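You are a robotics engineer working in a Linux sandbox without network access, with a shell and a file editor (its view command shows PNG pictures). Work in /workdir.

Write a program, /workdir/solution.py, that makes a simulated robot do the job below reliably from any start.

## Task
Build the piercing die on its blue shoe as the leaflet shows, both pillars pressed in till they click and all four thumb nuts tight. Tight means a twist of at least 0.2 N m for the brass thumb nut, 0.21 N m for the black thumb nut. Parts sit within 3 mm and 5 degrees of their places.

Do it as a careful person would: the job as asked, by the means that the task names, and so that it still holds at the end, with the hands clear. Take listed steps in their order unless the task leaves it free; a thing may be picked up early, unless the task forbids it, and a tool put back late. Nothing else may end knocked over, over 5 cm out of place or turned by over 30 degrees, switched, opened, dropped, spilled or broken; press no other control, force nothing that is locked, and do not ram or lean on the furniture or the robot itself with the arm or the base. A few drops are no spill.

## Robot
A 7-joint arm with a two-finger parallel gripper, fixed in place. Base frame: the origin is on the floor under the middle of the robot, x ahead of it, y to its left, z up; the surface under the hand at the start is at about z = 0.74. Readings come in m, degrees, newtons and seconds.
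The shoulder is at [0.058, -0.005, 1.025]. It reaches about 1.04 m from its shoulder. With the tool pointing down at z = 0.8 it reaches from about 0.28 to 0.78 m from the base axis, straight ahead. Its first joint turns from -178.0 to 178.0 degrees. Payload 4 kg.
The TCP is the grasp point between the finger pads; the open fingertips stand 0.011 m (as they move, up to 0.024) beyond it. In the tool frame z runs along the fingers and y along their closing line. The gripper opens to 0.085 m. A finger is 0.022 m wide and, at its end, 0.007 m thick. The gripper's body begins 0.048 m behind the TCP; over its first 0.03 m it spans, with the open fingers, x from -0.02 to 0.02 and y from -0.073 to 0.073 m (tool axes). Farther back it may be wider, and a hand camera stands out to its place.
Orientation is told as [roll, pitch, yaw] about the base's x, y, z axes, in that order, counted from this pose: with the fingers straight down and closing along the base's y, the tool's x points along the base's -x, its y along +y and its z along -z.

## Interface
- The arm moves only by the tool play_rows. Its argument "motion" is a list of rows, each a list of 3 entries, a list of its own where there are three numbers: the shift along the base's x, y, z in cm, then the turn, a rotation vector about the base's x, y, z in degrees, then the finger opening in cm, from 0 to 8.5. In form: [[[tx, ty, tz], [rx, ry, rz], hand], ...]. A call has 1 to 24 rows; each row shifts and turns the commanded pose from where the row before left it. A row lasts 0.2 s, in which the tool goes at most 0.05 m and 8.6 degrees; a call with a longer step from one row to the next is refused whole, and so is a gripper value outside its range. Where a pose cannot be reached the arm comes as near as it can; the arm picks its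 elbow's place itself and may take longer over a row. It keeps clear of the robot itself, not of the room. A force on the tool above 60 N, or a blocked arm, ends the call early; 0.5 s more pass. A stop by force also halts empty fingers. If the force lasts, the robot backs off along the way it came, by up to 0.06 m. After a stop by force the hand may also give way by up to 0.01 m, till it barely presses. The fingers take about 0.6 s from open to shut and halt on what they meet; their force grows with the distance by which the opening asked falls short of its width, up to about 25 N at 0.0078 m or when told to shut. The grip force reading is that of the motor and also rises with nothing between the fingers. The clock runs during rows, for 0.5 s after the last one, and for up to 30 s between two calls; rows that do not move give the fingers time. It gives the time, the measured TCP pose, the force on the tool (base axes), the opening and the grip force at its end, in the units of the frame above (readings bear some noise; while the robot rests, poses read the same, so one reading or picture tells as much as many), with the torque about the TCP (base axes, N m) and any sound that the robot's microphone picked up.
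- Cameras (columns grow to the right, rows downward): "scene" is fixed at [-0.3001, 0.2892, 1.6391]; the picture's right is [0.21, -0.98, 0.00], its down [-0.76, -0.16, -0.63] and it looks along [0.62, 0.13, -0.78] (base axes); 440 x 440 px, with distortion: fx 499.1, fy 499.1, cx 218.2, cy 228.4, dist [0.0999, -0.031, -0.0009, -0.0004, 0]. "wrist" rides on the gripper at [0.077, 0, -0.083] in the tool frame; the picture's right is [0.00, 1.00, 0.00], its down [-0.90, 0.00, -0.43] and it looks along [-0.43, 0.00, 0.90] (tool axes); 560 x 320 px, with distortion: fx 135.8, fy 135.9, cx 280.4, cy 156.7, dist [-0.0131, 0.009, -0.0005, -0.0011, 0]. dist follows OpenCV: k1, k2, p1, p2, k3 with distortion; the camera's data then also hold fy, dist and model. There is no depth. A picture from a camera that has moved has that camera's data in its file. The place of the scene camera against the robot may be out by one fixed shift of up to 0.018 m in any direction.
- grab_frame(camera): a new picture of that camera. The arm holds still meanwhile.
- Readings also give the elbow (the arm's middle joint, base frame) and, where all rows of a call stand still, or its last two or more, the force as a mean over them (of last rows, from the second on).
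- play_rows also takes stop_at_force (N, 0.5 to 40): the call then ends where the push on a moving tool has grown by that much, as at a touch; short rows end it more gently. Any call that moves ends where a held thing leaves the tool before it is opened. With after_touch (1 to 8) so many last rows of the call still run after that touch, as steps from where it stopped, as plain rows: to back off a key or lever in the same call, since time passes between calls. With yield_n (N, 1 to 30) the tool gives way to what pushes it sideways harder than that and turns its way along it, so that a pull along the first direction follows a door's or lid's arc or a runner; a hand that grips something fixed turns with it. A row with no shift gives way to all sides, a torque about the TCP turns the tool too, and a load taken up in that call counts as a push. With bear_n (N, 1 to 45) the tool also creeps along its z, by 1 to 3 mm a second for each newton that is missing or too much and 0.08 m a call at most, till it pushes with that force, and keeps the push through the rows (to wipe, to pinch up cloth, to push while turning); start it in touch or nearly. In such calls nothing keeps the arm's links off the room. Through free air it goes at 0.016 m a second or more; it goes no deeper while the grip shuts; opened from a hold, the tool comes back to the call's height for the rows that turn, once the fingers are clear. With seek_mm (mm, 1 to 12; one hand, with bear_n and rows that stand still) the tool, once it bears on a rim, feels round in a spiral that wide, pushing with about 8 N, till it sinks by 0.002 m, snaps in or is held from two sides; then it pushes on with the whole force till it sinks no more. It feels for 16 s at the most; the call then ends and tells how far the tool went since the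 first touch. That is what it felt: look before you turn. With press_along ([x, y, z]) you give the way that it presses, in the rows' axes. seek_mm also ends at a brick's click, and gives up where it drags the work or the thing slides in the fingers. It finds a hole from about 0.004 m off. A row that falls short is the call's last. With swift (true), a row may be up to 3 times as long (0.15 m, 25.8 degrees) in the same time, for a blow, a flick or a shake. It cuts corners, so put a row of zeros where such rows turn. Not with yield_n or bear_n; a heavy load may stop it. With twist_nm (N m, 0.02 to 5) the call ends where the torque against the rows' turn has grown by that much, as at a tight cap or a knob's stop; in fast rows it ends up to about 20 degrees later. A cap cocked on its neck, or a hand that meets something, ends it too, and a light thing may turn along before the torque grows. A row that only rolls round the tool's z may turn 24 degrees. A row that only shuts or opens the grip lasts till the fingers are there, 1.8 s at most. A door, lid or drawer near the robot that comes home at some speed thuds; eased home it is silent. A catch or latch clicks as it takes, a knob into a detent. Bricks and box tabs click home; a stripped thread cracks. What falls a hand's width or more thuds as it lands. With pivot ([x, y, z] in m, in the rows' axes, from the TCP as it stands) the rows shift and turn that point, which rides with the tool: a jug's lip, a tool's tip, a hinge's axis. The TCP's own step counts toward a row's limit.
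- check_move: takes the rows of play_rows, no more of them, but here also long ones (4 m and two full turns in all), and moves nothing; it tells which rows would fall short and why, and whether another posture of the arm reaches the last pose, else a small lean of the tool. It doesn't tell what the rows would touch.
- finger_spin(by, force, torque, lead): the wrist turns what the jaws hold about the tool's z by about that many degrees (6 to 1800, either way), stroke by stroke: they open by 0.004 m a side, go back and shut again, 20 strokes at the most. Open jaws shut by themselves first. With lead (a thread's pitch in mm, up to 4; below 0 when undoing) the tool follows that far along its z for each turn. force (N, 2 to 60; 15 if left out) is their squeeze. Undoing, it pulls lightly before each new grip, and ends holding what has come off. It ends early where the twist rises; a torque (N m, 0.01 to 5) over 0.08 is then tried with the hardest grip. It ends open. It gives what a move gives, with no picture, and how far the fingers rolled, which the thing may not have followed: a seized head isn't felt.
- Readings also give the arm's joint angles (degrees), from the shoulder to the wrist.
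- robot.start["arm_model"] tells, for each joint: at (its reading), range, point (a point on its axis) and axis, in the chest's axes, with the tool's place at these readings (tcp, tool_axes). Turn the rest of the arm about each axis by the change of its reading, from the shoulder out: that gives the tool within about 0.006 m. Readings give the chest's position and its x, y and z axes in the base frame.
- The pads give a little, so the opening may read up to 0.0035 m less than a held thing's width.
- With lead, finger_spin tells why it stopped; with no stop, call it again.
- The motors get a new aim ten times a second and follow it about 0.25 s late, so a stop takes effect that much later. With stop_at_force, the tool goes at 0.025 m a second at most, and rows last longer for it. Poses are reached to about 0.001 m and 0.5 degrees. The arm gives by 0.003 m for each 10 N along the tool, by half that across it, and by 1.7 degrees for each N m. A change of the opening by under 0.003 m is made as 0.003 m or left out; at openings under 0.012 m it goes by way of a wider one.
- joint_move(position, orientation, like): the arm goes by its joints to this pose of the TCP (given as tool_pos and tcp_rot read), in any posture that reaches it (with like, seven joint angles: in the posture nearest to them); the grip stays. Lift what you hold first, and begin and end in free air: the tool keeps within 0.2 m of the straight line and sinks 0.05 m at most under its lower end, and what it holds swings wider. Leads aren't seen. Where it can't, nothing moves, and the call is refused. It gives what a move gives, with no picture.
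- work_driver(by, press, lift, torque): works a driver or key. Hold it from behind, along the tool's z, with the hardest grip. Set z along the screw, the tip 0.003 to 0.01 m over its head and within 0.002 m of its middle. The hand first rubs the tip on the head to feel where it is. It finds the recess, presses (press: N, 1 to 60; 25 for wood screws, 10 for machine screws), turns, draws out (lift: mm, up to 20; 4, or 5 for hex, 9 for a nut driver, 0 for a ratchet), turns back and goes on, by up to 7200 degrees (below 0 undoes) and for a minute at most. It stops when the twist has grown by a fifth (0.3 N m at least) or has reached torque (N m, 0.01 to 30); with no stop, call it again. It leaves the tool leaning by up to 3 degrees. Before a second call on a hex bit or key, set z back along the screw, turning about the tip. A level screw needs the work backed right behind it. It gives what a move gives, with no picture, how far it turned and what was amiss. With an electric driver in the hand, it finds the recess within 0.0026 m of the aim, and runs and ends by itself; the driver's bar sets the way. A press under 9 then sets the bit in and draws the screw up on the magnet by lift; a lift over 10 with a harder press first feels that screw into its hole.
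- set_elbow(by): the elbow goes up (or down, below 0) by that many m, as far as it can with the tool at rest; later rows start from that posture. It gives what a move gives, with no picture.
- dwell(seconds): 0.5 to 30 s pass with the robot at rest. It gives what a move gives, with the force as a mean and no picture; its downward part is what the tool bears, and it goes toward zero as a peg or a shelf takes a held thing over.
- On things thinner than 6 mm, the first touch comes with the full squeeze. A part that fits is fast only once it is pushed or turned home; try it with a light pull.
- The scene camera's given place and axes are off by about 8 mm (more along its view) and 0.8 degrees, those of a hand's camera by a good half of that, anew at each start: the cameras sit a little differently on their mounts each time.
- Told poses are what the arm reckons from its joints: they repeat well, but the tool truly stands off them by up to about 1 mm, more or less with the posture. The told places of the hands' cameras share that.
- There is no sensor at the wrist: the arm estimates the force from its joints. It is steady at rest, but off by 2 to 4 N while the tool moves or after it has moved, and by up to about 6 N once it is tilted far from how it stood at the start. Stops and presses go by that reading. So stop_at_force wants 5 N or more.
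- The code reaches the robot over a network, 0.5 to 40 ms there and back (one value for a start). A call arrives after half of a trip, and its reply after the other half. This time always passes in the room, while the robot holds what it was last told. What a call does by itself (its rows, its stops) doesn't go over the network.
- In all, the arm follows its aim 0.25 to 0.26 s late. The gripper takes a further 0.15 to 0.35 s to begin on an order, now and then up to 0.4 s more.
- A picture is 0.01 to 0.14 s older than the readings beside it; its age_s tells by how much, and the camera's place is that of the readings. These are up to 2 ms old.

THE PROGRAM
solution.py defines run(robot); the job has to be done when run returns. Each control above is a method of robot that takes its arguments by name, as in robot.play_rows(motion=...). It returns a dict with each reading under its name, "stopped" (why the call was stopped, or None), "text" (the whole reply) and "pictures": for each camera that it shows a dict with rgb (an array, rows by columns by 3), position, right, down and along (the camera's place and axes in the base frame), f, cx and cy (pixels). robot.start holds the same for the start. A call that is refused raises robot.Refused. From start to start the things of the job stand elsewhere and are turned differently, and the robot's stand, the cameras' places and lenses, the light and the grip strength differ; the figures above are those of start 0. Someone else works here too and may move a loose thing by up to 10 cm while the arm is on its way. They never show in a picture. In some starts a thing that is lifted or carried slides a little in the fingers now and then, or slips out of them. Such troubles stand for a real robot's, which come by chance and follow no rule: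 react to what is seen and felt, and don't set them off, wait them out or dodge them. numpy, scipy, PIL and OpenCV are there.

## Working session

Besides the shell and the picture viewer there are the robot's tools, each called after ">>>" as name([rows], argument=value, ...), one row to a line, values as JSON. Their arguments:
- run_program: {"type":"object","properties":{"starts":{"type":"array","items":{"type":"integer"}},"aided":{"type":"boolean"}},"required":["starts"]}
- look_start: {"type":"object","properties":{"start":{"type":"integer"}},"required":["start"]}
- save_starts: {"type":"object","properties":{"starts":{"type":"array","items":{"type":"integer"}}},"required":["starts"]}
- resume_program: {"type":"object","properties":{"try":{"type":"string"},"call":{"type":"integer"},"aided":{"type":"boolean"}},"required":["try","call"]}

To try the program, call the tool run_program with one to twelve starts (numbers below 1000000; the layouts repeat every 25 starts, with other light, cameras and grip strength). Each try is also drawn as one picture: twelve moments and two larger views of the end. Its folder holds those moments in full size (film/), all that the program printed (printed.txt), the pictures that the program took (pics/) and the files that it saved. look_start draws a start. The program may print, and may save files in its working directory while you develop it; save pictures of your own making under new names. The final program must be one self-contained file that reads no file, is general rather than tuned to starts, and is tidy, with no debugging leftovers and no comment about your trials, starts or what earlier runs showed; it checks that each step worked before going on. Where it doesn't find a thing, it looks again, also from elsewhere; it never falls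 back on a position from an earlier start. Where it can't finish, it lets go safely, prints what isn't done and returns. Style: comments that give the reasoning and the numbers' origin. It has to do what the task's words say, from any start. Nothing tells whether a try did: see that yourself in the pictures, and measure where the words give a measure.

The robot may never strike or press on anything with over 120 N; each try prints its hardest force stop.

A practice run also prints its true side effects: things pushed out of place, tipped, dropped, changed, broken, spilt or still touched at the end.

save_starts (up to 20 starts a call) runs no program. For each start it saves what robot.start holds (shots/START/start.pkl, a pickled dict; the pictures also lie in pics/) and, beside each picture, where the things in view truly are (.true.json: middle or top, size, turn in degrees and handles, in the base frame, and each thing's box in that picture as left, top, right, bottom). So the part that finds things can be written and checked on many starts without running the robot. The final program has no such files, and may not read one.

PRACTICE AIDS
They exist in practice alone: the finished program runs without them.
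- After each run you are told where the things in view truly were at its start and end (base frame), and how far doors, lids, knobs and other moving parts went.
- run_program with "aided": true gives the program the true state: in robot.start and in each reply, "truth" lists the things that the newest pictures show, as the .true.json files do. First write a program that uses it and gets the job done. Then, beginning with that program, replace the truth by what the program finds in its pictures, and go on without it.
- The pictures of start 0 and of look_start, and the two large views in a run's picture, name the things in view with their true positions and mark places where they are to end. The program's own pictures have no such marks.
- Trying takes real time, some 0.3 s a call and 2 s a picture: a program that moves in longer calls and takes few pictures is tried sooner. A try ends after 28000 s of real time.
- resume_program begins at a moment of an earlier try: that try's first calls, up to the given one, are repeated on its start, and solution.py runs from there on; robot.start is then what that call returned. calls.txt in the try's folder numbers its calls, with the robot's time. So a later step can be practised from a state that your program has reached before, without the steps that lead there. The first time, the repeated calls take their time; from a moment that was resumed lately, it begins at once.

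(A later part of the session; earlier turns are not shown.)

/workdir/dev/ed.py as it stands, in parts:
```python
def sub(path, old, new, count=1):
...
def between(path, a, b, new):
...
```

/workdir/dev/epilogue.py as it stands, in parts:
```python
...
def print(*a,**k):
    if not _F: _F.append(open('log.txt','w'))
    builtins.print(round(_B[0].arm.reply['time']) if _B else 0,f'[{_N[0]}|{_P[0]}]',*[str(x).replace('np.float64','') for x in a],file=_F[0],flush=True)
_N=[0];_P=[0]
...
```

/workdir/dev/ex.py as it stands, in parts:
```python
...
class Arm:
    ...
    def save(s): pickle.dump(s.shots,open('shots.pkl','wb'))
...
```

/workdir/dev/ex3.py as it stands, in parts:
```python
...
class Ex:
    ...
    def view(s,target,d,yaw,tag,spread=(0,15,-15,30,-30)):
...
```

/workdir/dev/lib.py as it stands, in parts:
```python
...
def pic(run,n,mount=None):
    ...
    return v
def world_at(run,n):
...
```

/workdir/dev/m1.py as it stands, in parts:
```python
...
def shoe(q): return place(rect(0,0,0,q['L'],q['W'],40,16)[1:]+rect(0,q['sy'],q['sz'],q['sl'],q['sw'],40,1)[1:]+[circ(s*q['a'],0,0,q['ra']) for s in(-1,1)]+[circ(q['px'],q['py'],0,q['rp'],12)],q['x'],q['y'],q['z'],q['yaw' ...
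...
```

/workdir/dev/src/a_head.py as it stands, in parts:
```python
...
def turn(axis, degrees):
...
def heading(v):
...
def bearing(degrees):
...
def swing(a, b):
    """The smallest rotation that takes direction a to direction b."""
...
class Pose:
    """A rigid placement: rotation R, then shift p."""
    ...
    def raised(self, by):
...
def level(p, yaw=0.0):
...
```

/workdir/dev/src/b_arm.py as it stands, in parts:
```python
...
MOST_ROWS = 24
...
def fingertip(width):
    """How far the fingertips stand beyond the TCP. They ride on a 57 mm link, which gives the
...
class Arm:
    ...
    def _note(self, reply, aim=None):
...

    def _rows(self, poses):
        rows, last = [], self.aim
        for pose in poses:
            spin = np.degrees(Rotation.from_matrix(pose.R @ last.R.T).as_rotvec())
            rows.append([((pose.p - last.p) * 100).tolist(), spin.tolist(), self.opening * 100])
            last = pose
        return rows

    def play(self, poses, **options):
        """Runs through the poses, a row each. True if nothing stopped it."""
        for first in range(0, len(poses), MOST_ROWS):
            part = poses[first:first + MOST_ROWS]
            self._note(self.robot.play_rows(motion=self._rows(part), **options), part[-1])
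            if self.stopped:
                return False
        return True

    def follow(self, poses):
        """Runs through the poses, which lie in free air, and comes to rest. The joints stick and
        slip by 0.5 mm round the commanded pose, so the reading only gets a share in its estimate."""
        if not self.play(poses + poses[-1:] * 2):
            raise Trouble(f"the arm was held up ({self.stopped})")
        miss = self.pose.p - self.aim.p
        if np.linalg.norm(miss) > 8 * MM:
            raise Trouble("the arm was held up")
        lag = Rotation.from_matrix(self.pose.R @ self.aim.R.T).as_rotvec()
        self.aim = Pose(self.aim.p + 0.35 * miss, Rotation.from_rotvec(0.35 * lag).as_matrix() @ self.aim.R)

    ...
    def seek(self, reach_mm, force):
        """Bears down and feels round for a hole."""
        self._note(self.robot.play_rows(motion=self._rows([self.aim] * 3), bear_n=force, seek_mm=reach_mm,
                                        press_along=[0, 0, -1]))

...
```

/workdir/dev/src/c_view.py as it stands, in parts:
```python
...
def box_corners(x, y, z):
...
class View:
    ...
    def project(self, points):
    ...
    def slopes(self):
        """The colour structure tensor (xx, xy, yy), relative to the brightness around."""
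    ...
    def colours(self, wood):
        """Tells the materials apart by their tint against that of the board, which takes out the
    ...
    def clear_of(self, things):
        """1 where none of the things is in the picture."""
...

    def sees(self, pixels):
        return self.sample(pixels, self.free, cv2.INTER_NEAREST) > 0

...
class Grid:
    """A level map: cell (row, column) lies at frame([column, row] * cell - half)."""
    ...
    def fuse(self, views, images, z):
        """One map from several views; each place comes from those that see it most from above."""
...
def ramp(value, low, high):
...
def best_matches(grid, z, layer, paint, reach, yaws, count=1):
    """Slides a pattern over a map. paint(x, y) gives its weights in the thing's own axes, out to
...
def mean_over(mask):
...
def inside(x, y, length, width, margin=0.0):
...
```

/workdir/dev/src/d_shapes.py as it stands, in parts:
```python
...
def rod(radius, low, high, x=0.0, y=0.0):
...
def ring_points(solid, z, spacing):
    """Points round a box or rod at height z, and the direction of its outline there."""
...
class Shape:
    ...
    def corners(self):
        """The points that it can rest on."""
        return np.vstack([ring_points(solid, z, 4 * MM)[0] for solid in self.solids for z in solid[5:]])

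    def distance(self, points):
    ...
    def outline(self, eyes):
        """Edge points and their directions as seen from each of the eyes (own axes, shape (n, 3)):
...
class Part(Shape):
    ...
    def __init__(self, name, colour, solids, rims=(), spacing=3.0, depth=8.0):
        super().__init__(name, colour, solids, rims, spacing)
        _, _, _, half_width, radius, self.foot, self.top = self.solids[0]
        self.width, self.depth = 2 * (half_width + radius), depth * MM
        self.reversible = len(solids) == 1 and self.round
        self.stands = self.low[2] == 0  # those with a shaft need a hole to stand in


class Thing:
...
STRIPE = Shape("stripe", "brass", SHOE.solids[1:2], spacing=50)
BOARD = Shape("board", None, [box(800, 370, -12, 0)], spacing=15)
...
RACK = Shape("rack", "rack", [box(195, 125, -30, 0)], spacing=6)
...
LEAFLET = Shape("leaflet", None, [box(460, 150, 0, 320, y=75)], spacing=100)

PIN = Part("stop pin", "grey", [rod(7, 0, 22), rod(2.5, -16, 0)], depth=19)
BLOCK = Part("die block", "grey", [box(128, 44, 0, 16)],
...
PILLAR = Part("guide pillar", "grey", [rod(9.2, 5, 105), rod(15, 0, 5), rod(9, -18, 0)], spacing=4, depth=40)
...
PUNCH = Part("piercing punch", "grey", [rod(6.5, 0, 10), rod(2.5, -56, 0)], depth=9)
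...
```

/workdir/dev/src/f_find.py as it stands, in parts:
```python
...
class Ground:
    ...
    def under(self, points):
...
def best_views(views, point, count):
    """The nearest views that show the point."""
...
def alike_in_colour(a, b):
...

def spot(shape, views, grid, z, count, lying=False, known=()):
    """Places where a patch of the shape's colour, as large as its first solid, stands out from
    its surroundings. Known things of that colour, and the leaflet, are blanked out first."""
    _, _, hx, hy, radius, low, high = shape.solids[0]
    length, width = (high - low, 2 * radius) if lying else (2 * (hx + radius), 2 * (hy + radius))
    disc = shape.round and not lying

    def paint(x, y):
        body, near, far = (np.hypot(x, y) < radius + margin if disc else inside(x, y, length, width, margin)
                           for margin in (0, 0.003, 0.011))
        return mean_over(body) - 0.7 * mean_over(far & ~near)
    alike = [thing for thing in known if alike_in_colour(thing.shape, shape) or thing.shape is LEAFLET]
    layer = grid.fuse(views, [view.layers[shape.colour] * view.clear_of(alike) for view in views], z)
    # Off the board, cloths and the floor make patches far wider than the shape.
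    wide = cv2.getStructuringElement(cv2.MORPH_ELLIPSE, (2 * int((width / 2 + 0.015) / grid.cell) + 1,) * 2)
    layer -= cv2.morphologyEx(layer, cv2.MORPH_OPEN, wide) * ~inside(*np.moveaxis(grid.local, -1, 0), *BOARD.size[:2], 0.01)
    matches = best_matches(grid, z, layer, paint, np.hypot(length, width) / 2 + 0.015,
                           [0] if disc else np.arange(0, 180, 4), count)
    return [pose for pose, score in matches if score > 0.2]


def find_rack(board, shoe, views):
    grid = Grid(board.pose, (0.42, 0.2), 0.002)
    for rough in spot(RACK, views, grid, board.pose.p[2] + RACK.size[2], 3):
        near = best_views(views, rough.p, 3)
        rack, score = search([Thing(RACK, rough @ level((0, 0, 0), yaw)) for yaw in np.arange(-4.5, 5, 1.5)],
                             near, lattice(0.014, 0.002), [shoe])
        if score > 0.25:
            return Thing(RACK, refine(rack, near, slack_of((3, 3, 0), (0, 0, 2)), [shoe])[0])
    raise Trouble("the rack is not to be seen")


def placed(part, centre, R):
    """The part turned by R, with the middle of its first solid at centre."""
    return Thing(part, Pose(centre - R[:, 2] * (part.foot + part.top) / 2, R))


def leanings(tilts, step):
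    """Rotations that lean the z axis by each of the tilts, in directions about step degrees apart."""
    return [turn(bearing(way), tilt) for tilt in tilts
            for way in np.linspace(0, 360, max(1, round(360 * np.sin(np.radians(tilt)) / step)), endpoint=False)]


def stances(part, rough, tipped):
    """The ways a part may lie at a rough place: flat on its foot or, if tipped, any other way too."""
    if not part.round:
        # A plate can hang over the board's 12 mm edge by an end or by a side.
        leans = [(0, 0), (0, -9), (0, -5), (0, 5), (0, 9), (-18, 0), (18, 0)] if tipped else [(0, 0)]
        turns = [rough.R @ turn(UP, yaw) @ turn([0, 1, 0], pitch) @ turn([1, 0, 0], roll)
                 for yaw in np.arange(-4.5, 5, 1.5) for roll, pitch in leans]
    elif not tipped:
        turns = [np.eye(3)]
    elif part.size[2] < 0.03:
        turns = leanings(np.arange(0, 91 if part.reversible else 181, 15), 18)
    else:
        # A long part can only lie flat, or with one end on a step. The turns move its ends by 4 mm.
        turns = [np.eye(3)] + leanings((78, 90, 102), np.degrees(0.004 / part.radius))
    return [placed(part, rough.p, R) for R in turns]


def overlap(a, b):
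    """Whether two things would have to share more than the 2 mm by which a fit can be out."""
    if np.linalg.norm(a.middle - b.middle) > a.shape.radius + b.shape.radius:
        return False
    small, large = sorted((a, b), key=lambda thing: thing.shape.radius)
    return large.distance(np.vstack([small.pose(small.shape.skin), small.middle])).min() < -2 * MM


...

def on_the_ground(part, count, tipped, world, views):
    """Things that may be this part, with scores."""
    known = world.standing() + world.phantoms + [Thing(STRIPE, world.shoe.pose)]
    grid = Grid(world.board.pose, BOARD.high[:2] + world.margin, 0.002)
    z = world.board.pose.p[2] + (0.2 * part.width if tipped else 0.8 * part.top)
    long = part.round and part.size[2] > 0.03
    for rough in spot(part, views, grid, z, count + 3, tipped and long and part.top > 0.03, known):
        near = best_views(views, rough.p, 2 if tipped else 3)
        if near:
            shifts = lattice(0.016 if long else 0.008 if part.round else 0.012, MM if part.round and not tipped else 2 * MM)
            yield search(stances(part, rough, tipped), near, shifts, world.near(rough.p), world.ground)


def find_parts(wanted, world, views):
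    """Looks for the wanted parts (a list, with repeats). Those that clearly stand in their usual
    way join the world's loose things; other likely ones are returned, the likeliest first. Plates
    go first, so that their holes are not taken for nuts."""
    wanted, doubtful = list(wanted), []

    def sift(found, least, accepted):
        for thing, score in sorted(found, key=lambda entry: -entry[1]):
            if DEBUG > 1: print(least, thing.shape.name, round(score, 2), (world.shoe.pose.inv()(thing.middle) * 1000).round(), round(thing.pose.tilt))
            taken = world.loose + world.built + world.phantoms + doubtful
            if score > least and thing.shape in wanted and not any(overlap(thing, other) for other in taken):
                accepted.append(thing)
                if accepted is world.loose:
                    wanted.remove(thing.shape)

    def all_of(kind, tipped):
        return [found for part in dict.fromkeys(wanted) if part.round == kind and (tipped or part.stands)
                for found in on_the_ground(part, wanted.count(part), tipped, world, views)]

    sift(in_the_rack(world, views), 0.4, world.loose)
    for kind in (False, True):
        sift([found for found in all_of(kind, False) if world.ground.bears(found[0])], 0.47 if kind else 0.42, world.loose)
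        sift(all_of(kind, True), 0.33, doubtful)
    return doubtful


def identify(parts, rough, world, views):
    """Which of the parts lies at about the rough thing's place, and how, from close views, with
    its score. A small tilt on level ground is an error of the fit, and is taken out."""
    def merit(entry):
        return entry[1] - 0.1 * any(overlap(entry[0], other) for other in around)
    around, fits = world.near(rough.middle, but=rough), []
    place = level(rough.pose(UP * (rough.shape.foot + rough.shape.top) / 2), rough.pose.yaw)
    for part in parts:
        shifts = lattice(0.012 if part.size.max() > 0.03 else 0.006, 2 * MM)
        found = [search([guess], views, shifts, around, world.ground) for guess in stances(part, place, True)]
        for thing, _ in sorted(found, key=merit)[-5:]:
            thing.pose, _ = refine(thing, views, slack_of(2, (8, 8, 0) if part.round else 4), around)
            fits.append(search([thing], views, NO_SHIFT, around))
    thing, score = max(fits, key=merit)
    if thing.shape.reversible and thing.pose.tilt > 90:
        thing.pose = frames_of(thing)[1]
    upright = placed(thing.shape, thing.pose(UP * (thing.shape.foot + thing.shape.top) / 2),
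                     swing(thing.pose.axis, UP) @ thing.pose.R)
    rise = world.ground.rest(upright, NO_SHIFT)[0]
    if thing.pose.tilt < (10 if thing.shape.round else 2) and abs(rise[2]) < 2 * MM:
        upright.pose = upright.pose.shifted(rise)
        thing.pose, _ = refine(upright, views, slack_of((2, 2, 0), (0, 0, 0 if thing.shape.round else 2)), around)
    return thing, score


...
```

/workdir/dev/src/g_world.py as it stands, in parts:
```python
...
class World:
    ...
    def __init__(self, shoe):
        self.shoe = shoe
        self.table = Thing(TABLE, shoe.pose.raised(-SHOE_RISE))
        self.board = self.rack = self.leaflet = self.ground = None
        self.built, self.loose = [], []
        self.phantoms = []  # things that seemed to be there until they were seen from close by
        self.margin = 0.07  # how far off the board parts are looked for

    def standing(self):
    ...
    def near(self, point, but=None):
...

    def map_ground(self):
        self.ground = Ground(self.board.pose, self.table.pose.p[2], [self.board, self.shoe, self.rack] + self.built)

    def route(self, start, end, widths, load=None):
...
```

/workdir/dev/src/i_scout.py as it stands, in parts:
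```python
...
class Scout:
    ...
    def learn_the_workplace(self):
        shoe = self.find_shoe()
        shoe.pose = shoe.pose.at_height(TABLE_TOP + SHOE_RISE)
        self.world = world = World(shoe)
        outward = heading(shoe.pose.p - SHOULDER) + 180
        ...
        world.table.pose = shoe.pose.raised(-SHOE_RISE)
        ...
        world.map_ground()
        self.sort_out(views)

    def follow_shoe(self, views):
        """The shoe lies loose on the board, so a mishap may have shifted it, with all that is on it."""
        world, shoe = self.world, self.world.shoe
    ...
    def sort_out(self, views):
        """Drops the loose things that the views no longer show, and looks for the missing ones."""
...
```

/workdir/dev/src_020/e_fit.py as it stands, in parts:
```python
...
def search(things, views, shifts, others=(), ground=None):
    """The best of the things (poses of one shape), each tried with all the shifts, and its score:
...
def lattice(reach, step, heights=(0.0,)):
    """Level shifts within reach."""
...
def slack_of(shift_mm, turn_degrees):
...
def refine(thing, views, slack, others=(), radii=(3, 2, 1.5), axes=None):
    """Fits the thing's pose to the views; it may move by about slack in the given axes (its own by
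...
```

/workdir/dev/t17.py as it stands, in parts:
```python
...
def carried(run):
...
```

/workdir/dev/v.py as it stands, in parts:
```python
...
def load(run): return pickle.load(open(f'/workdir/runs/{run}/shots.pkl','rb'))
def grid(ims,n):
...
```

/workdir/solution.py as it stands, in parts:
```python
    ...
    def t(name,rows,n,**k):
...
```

View /workdir/tmp/m.png

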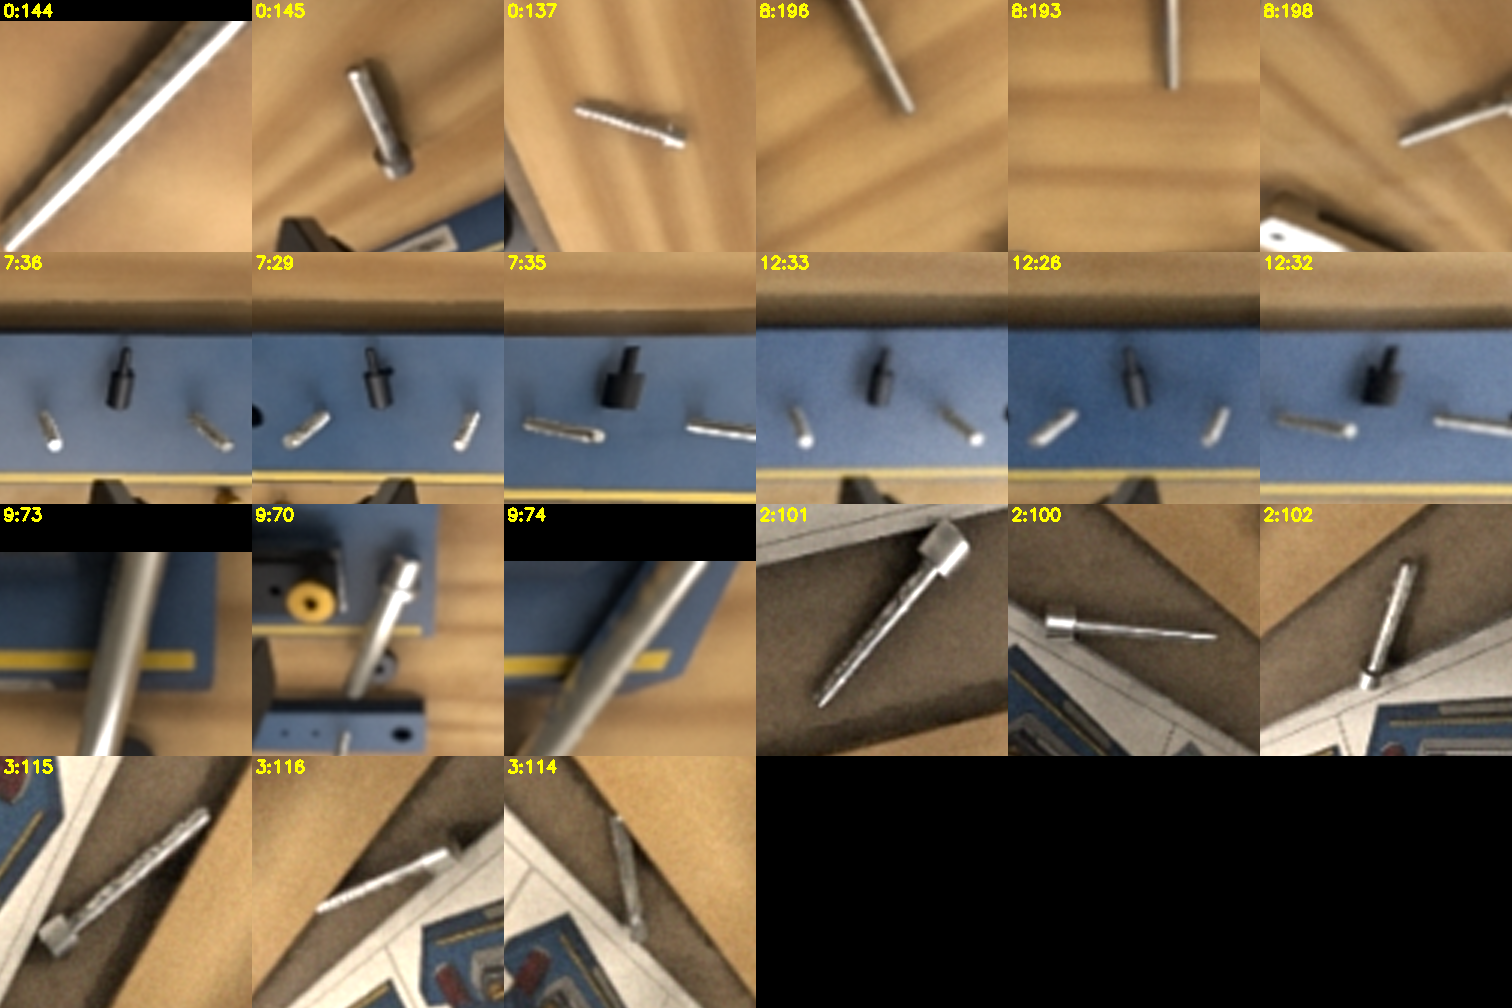

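```bash
cd /workdir/dev; cat > t19.py <<'E'
from t17 import *
import collections
def gauge(view,load,world,pitches,margin,cost):
    tool=view.tool; slack=slack_of((0.5,0.3,0),(0,0.7,0))
    pads = tool @ Pose(UP * (fingertip(load.shape.width) - load.shape.depth / 2))
    held = Thing(load.shape, tool @ load.pose)
    slides = (np.arange(-1, 2)[:, None, None] * tool.R[:, 0] - np.arange(2,14)[:, None] * UP).reshape(-1, 3) * MM
    res=[search([Thing(load.shape, pads @ Pose(R=turn([0, 1, 0], pitch)) @ pads.inv() @ held.pose)], [view], slides) for pitch in pitches]
    k=np.argmax([s-cost*abs(p) for (t,s),p in zip(res,pitches)]); slid,score=res[k]; score-=cost*abs(pitches[k])
    before = search([held], [view], box_corners(np.arange(-1, 2), [0], np.arange(-1, 3)) @ tool.R.T * MM)[1]
    f=score>before+margin
    if f: held, slack = slid, np.maximum(slack, slack_of((0.5, 0, 1), (0, 1, 0)))
    return refine(held, [view], slack, world.near(pads.p), (2, 1.5), pads)[0],f,score-before
rng=np.random.default_rng(0); R=collections.defaultdict(list); last=None
for r,n,txt in carried('024'):
    if last==(r,n-1): continue
    last=(r,n); v=pic(r,n); w=world_at(r,n); sh=v.load.shape
    low=np.r_[0,0,sh.low[2]]
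    p0,f,d=gauge(v,v.load,w,[-4,0,4],0.04,0.004)
    row=[d]
    if d>0.02: print(r,n,sh.name,round(d,2),((p0(low)-v.held.pose(low))@v.tool.R*1000).round(1))
    for dz in (3,6):
        pads=v.tool@Pose(UP*(fingertip(sh.width)-sh.depth/2))
        bel=(pads@Pose(R=turn([0,1,0],rng.choice([-3,0,3])))@pads.inv()@p0).raised(dz*MM)
        p,f,d=gauge(v,Thing(sh,v.tool.inv()@bel),w,[-4,0,4],0.04,0.004)
        e=(p(low)-p0(low))*1000; row+=[d,np.hypot(*e[:2]),abs(e[2])]
    R[sh.name].append(row)
for k,a in R.items():
    a=np.array(a); print(k,len(a),'null',np.percentile(a[:,0],[50,90,100]).round(2),*[f'| d{np.percentile(a[:,i],[10,50]).round(2)} xy{np.percentile(a[:,i+1],[50,90]).round(1)} z{np.percentile(a[:,i+2],[50,90]).round(1)}' for i in(1,4)])
E
time python3 t19.py
```

```text
024_start0 74 die spring 0.02 [-0.4 -0.4  0. ]
024_start0 82 punch holder 0.32 [-0.5 -0.3  8.5]
024_start0 86 piercing punch 0.03 [0.4 0.7 0. ]
024_start0 102 piercing punch 0.03 [0.3 0.  0. ]
024_start11 75 piercing punch 0.02 [ 0.6  0.4 -0. ]
024_start12 21 stop pin 0.1 [-2.8  0.   2.6]
024_start2 28 die block 0.06 [-0.6 -0.4  2.3]
024_start2 32 die button 0.02 [ 0.1  0.1 -0. ]
024_start2 81 piercing punch 0.03 [-0.1 -0.8  0. ]
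024_start3 55 stripper plate 0.04 [-0.8  0.7  3.2]
024_start3 87 piercing punch 0.03 [-0.1 -0.3  0. ]
024_start3 91 piercing punch 0.04 [ 3.7 -0.5  2.4]
024_start4 73 piercing punch 0.04 [ 0.2 -0.7  0. ]
024_start4 81 piercing punch 0.03 [-0.4 -0.5  0. ]
024_start5 72 die button 0.04 [ 0.6 -0.1  0. ]
024_start6 85 piercing punch 0.04 [-1.1 -0.3  0. ]
024_start6 89 piercing punch 0.03 [-0.5 -0.  -0. ]
024_start7 24 stop pin 0.09 [-2.9 -0.4  2. ]
024_start8 158 piercing punch 0.04 [ 3.  -0.   4.3]
stop pin 14 null [-0.    0.06  0.1 ] | d[0.02 0.03] xy[1.  2.1] z[3.  3.1] | d[0.07 0.1 ] xy[1.2 1.9] z[1.7 3.1]
die block 10 null [-0.02  0.    0.06] | d[0.04 0.07] xy[0.6 1.6] z[0.8 2.6] | d[0.13 0.18] xy[0.9 1.3] z[0.8 1. ]
die button 31 null [-0.01  0.01  0.04] | d[0.   0.02] xy[1.1 1.9] z[3. 3.] | d[0.03 0.08] xy[1.2 1.7] z[1.5 6. ]
stripper plate 9 null [-0.    0.01  0.04] | d[0.04 0.06] xy[1.3 2.1] z[1.5 2.2] | d[0.13 0.2 ] xy[1.5 2.1] z[1.4 2.2]
brass thumb nut 18 null [-0.01  0.01  0.01] | d[0.02 0.04] xy[0.9 1.9] z[3.  3.1] | d[0.15 0.21] xy[0.6 1.1] z[1.  1.4]
guide pillar 18 null [-0.01  0.    0.01] | d[-0.01  0.02] xy[1.  2.5] z[3.  3.1] | d[-0.01  0.03] xy[2.3 4.1] z[6.  6.1]
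die spring 14 null [-0.    0.01  0.02] | d[0.01 0.04] xy[1.2 2.1] z[2.1 3.1] | d[0.08 0.11] xy[0.7 2.7] z[1.1 5.6]
punch holder 7 null [-0.01  0.12  0.32] | d[0.07 0.14] xy[0.5 0.7] z[0.9 2.2] | d[0.2  0.35] xy[0.3 0.5] z[0.8 1.3]
piercing punch 21 null [0.02 0.04 0.04] | d[0.   0.01] xy[2.1 5.4] z[3.  3.2] | d[0.03 0.08] xy[3.5 5.5] z[0.7 6. ]
shank plate 3 null [-0. -0.  0.] | d[-0.    0.01] xy[1.1 1.2] z[3. 3.] | d[0.02 0.08] xy[1.2 1.4] z[2.2 5.3]
black thumb nut 6 null [-0.01 -0.    0.  ] | d[0.02 0.03] xy[1. 2.] z[3. 3.] | d[0.14 0.3 ] xy[0.9 1. ] z[0.6 1.2]
real	0m14.169s
user	0m14.057s
sys	0m0.235s
```

```bash
cd /workdir/dev; cp -r src src_024; python3 - <<'E'
from ed import *
# rows: quantised
between('b_arm.py','    def _rows(self, poses):','    def follow(self','''    def _rows(self, poses):
        """The rows through the poses, and the pose at which they end. The robot leaves out shifts of
        a few hundredths of a mm, so these are saved up till they make a step of 0.2 mm."""
        rows, last = [], self.aim
        for pose in poses:
            shift = np.round((pose.p - last.p) / (0.2 * MM)) * 0.2 * MM
            spin = np.degrees(Rotation.from_matrix(pose.R @ last.R.T).as_rotvec())
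            rows.append([(shift * 100).tolist(), spin.tolist(), self.opening * 100])
            last = Pose(last.p + shift, pose.R)
        return rows, last

    def play(self, poses, **options):
        """Runs through the poses, a row each. True if nothing stopped it."""
        for first in range(0, len(poses), MOST_ROWS):
            rows, end = self._rows(poses[first:first + MOST_ROWS])
            self._note(self.robot.play_rows(motion=rows, **options), end)
            if self.stopped:
                return False
        return True

''')
sub('b_arm.py','''        self._note(self.robot.play_rows(motion=self._rows([self.aim] * 3), bear_n=force, seek_mm=reach_mm,
                                        press_along=[0, 0, -1]))''','''        self.play([self.aim] * 3, bear_n=force, seek_mm=reach_mm, press_along=[0, 0, -1])
        self.aim = self.pose''')
sub('d_shapes.py','[rod(7, 0, 22), rod(2.5, -16, 0)], depth=19','[rod(7, 0, 21), rod(6, 21, 22), rod(2.5, -16, 0)], depth=18')
E
python3 - <<'E'
from lib import *
ims=[]
for r,n in (('024_start7',36),('024_start0',137),('024_start9',70),('024_start2',96)):
    v=pic(r,n); s=np.sqrt(v.slopes[...,0]+v.slopes[...,2])
    ims.append(np.clip(v.rgb*1.2,0,255).astype('u1')); ims.append(np.dstack([ramp(s,.05,.1),ramp(s,.1,.2),ramp(s,.2,.3)]).__mul__(255).astype('u1'))
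save(grid(ims,2))
E
```

```text
(no output)
```

View /workdir/tmp/m.png

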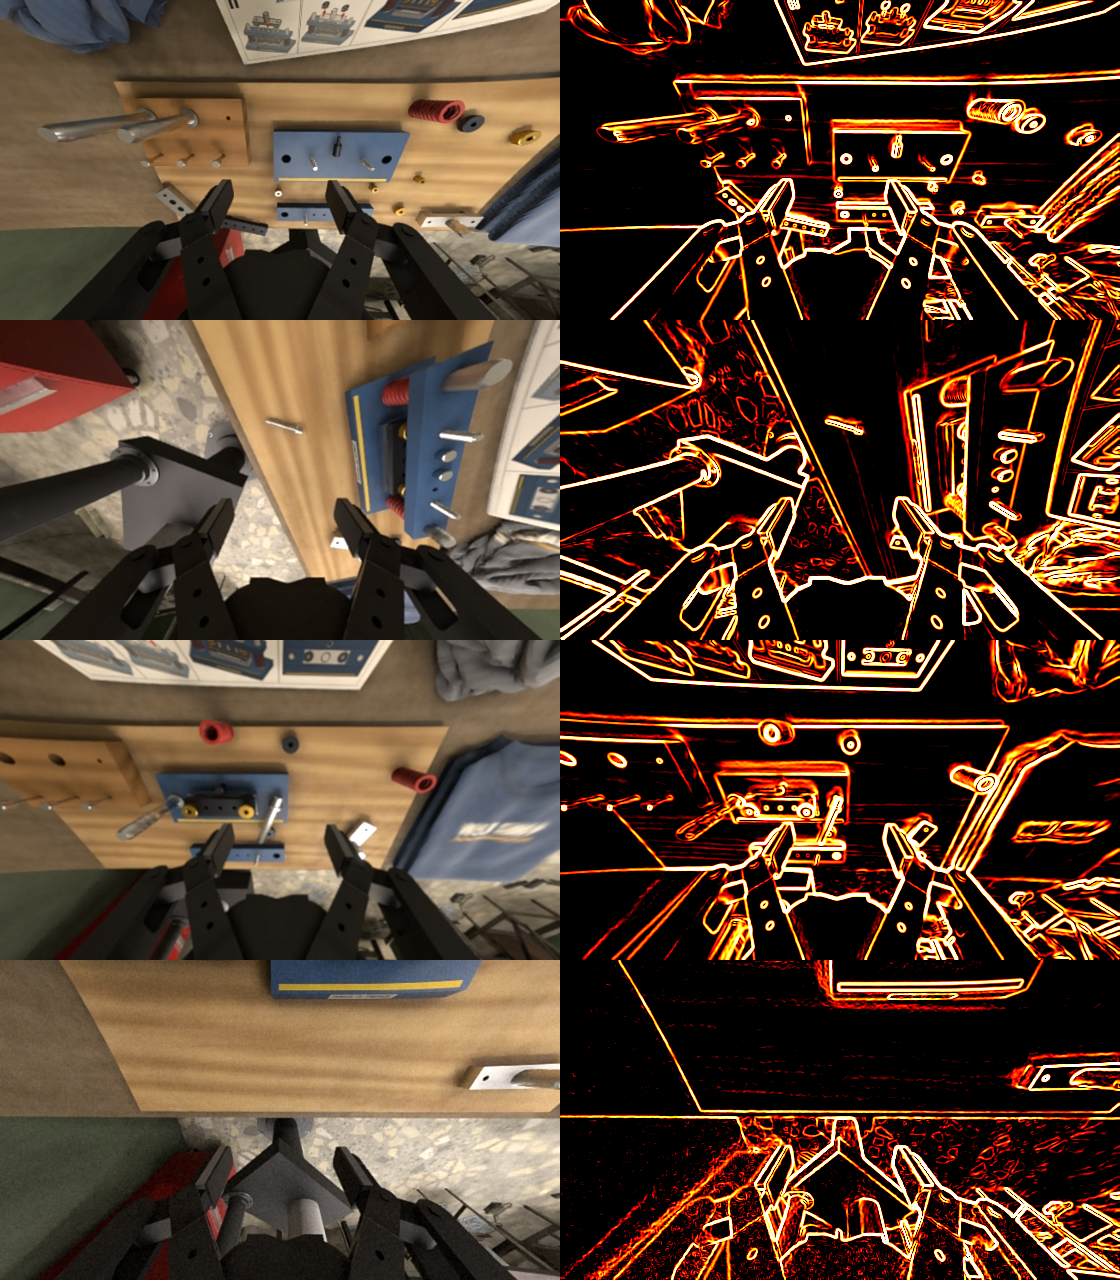

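```bash
cd /workdir/dev; python3 - <<'E'
from ed import *
sub('c_view.py','''    def sees(self, pixels):''','''    def strays(self, things):
        """The edges that none of the things accounts for, 0 to 1. The wood's grain stays under 0.1."""
        clear = self.clear_of([thing for thing in things if thing.shape.round or thing.shape is LEAFLET])
        for thing in things:
            points, tangents, visible = thing.shape.outline(thing.pose.inv()(self.camera.p)[None])
            dashes = thing.pose(points[0, :, None] + tangents[:, None] * [[-0.5], [0.5]] * thing.shape.spacing)
            dashes = dashes[visible[0] & np.all((dashes - self.camera.p) @ self.camera.axis > 0.02, 1)]
            cv2.polylines(clear, self.project(dashes).round().astype(np.int32), False, 0, 5)
        return clear * ramp(np.sqrt(self.slopes[..., 0] + self.slopes[..., 2]), 0.1, 0.25)

    def sees(self, pixels):''')
between('f_find.py','def spot(shape','def find_rack','''def patches(shape, views, grid, z, known=()):
    """A map of the shape's colour. Known things of that colour, and the leaflet, are blanked out."""
    alike = [thing for thing in known if alike_in_colour(thing.shape, shape) or thing.shape is LEAFLET]
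    layer = grid.fuse(views, [view.layers[shape.colour] * view.clear_of(alike) for view in views], z)
    # Off the board, cloths and the floor make patches far wider than the shape.
    wide = cv2.getStructuringElement(cv2.MORPH_ELLIPSE, (2 * int((shape.size[1] / 2 + 0.015) / grid.cell) + 1,) * 2)
    off_board = ~inside(*np.moveaxis(grid.local, -1, 0), *BOARD.size[:2], 0.01)
    return layer - cv2.morphologyEx(layer, cv2.MORPH_OPEN, wide) * off_board


def stray_edges(world, views):
    """A map of the edges on the ground that no known thing accounts for. These give away steel,
    which only mirrors the wood, and dark parts on the blue ones."""
    known = [world.board] + world.standing() + world.phantoms
    return world.grid.fuse(views, [view.strays(known) for view in views], world.ground.under(world.grid.points(0)) + 4 * MM)


def spot(shape, layer, grid, z, count, lying=False):
    """Places where a patch of the shape's size stands out from its surroundings on the map."""
    _, _, hx, hy, radius, _, _ = shape.solids[0]
    length, width = (shape.size[2], 2 * radius) if lying else (2 * (hx + radius), 2 * (hy + radius))
    disc = shape.round and not lying

    def paint(x, y):
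        body, near, far = (np.hypot(x, y) < radius + margin if disc else inside(x, y, length, width, margin)
                           for margin in (0, 0.003, 0.011))
        return mean_over(body) - 0.7 * mean_over(far & ~near)
    matches = best_matches(grid, z, layer, paint, np.hypot(length, width) / 2 + 0.015,
                           [0] if disc else np.arange(0, 180, 4), count)
    return [pose for pose, score in matches if score > 0.2]


''')
sub('f_find.py','''    grid = Grid(board.pose, (0.42, 0.2), 0.002)
    for rough in spot(RACK, views, grid, board.pose.p[2] + RACK.size[2], 3):''','''    grid, z = Grid(board.pose, (0.42, 0.2), 0.002), board.pose.p[2] + RACK.size[2]
    for rough in spot(RACK, patches(RACK, views, grid, z), grid, z, 3):''')
between('f_find.py','def placed(','def overlap','''def placed(part, centre, R):
    """The part turned by R, with the middle of its body at centre."""
    return Thing(part, Pose(centre - R @ part.centre, R))


def leanings(tilts, step):
    """Rotations that lean the z axis by each of the tilts, in directions about step degrees apart."""
    return [turn(bearing(way), tilt) for tilt in tilts
            for way in np.linspace(0, 360, max(1, round(360 * np.sin(np.radians(tilt)) / step)), endpoint=False)]


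def stances(part, rough, tipped):
    """The ways a part may lie at a rough place: flat on its foot or, if tipped, any other way too."""
    if not part.round:
        # A plate can hang over the board's 12 mm edge by an end or by a side.
        leans = [(0, 0), (0, -9), (0, -5), (0, 5), (0, 9), (-18, 0), (18, 0)] if tipped else [(0, 0)]
        turns = [rough.R @ turn(UP, yaw) @ turn([0, 1, 0], pitch) @ turn([1, 0, 0], roll)
                 for yaw in np.arange(-4.5, 5, 1.5) for roll, pitch in leans]
    elif not tipped:
        turns = [np.eye(3)]
    elif not part.long:
        turns = leanings(np.arange(0, 91 if part.reversible else 181, 15), 18)
    else:
        # A long part lies along the patch, flat or with one end on a step. The turns move its ends by 3 mm.
        step = np.degrees(0.003 / part.radius)
        turns = [np.eye(3)] + [rough.R @ turn(UP, yaw + flip) @ turn([0, 1, 0], tilt) for yaw in np.arange(-3, 4) * step
                               for flip in (0, 180) for tilt in range(50, 91 if part.reversible else 131, 10)]
    return [placed(part, rough.p, R) for R in turns]


''')
between('f_find.py','def on_the_ground','def find_parts','''def on_the_ground(part, count, tipped, world, views):
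    """Things that may be this part, with scores."""
    known, grid = world.standing() + world.phantoms + [Thing(STRIPE, world.shoe.pose)], world.grid
    z = world.board.pose.p[2] + (0.2 * part.width if tipped else 0.8 * part.top)
    layers = [patches(part, views, grid, z, known)]
    if tipped and part.round and world.clutter is not None:
        layers.append(np.maximum(stray_edges(world, views) - world.clutter, 0))
    searched = inside(*np.moveaxis(grid.local, -1, 0), *BOARD.size[:2], world.margin)
    for rough in [pose for layer in layers for pose in spot(part, layer * searched, grid, z, count + 2, tipped and part.long)]:
        near = best_views(views, rough.p, 2 if tipped else 3)
        if near:
            shifts = lattice(0.016 if part.long else 0.008 if part.round else 0.012, MM if part.round and not tipped else 2 * MM)
            yield search(stances(part, rough, tipped), near, shifts, world.near(rough.p), world.ground)


''')
sub('f_find.py','''    place = level(rough.pose(UP * (rough.shape.foot + rough.shape.top) / 2), rough.pose.yaw)
''','''    place = level(rough.pose(rough.shape.centre), heading(rough.pose.axis) if rough.shape.round else rough.pose.yaw)
''')
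sub('f_find.py','''    upright = placed(thing.shape, thing.pose(UP * (thing.shape.foot + thing.shape.top) / 2),
                     swing(thing.pose.axis, UP) @ thing.pose.R)''','''    upright = placed(thing.shape, thing.pose(thing.shape.centre), swing(thing.pose.axis, UP) @ thing.pose.R)''')
sub('d_shapes.py','''        self.stands = self.low[2] == 0''','''        self.centre = self.middle if self.round else UP * self.top / 2  # a plate's studs don't count
        self.long = self.round and self.size[2] > 0.05
        self.stands = self.low[2] == 0''')
sub('d_shapes.py','''        """The points that it can rest on."""
        return np.vstack([ring_points(solid, z, 4 * MM)[0] for solid in self.solids for z in solid[5:]])''','''        """The points that it can rest on."""
        return np.vstack([ring_points(solid, z, 4 * MM)[0] for solid in self.solids
                          for z in np.linspace(*solid[5:], 2 + int((solid[6] - solid[5]) / 0.012) * self.round)])''')
sub('g_world.py','''        self.board = self.rack = self.leaflet = self.ground = None
''','''        self.board = self.rack = self.leaflet = self.ground = self.grid = None
        self.clutter = None  # a map of the edges that were there from the start, but belong to no part
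''')
sub('g_world.py','''    def map_ground(self):
''','''    def map_ground(self):
        self.grid = self.grid or Grid(self.board.pose, BOARD.high[:2] + 0.2, 0.002)
''')
sub('i_scout.py','''        self.sort_out(views)

    def follow_shoe''','''        self.sort_out(views)
        world.clutter = cv2.dilate(stray_edges(world, views), np.ones((5, 5), np.uint8))

    def follow_shoe''')
E
cat > t20.py <<'E'
"""find dropped parts offline: t20.py  (cases: run, first pic of sweep, part)"""
from lib import *
import re
def setup(r,n):
    L=open(f'/workdir/runs/{r}/log.txt').read()
    k=int(re.search(r'\[\d+\|(\d+)\] == 0',L)[1]); w0=world_at(r,k); mount=pic(r,k).d['mount']; wood=pic(r,k).d['wood']
    first=[i for i in range(20) if pic(r,i).d['wood'] is not None][0]
    sv=[pic(r,i,mount).colours(wood) for i in range(first,first+8)]
    w=world_at(r,n); w.clutter=cv2.dilate(stray_edges(w0,sv),np.ones((5,5),np.uint8))
    return w,[pic(r,i) for i in range(n,n+8)]
def is_sweep(r,n):
    w=world_at(r,n); s=w.shoe.pose.inv()
    a=[s(pic(r,i).camera.p) for i in (n,n+1)]
    return abs(a[0][0]-.11)<.04 and abs(a[1][0]-.33)<.05 and a[0][2]>.2
if __name__=='__main__':
  ims=[]
  for r,n0,part,p in (('024_start0',104,PUNCH,None),('024_start0',123,PUNCH,(0.191,0.376,0.757)),('024_start8',196,PUNCH,(0.478,-0.237,0.757)),('024_start7',27,PIN,(0.438,0.474,0.781)),('024_start12',24,PIN,(0.441,0.468,0.781)),('024_start9',68,PILLAR,(0.474,-0.215,0.784)),('024_start2',92,PUNCH,(0.605,0.505,0.745)),('024_start3',106,PUNCH,(0.665,-0.148,0.745)),('024_start5',122,PILLAR,(0.477,-0.203,0.784))):
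    n=next(n for n in range(n0,n0+30) if is_sweep(r,n))
    w,vs=setup(r,n); w.loose=[t for t in w.loose if t.shape is not part or t.pose.tilt<1]; t0=time.time()
    f=sorted(on_the_ground(part,1,True,w,vs),key=lambda e:-e[1])
    print(r,n,part.name,round(time.time()-t0,1),[(round(s,2),round(t.pose.tilt),p and round(np.linalg.norm(t.middle-p)*1000)) for t,s in f])
    m=np.maximum(stray_edges(w,vs)-w.clutter,0); ims.append((np.dstack([m,m,np.maximum(m,.5*w.clutter)])*255).astype('u1')[::-1][50:-50,50:-50])
  save(grid(ims,3))
E
python3 t20.py | sed 's/np.float64//g'
```

```text
024_start0 104 piercing punch 9.7 [((0.57), 90, None), ((0.32), 120, None), ((0.31), 100, None), ((0.3), 50, None), ((0.27), 110, None), ((0.2), 0, None)]
024_start0 125 piercing punch 9.9 [((0.49), 80, 4), ((0.44), 80, 11), ((0.35), 90, 10), ((0.29), 50, 207), ((0.28), 120, 204), ((0.28), 50, 175)]
024_start8 210 piercing punch 9.7 [((0.5), 80, 5), ((0.47), 60, 223), ((0.47), 90, 12), ((0.46), 60, 203), ((0.39), 90, 238), ((0.19), 0, 558)]
024_start7 29 stop pin 4.8 [((0.5), 180, 197), ((0.49), 75, 206), ((0.4), 90, 2), ((0.33), 90, 16), ((0.32), 15, 289), ((0.18), 105, 193)]
024_start12 26 stop pin 4.8 [((0.44), 75, 252), ((0.3), 75, 14), ((0.29), 30, 299), ((0.28), 120, 281), ((0.17), 150, 204)]
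024_start9 70 guide pillar 12.7 [((0.38), 90, 5), ((0.37), 90, 5), ((0.36), 90, 5), ((0.28), 100, 466), ((0.27), 80, 540), ((0.17), 90, 408)]
024_start2 92 piercing punch 11.2 [((0.56), 80, 3), ((0.56), 90, 1), ((0.53), 90, 11), ((0.49), 90, 11), ((0.43), 90, 11), ((0.3), 50, 234)]
024_start3 106 piercing punch 14.3 [((0.59), 90, 2), ((0.58), 90, 2), ((0.56), 80, 3), ((0.45), 130, 235), ((0.3), 60, 255), ((0.29), 80, 503)]
024_start5 124 guide pillar 12.1 [((0.31), 110, 408), ((0.31), 110, 12), ((0.3), 90, 423), ((0.27), 0, 380), ((0.27), 100, 22), ((0.27), 90, 22)]
```

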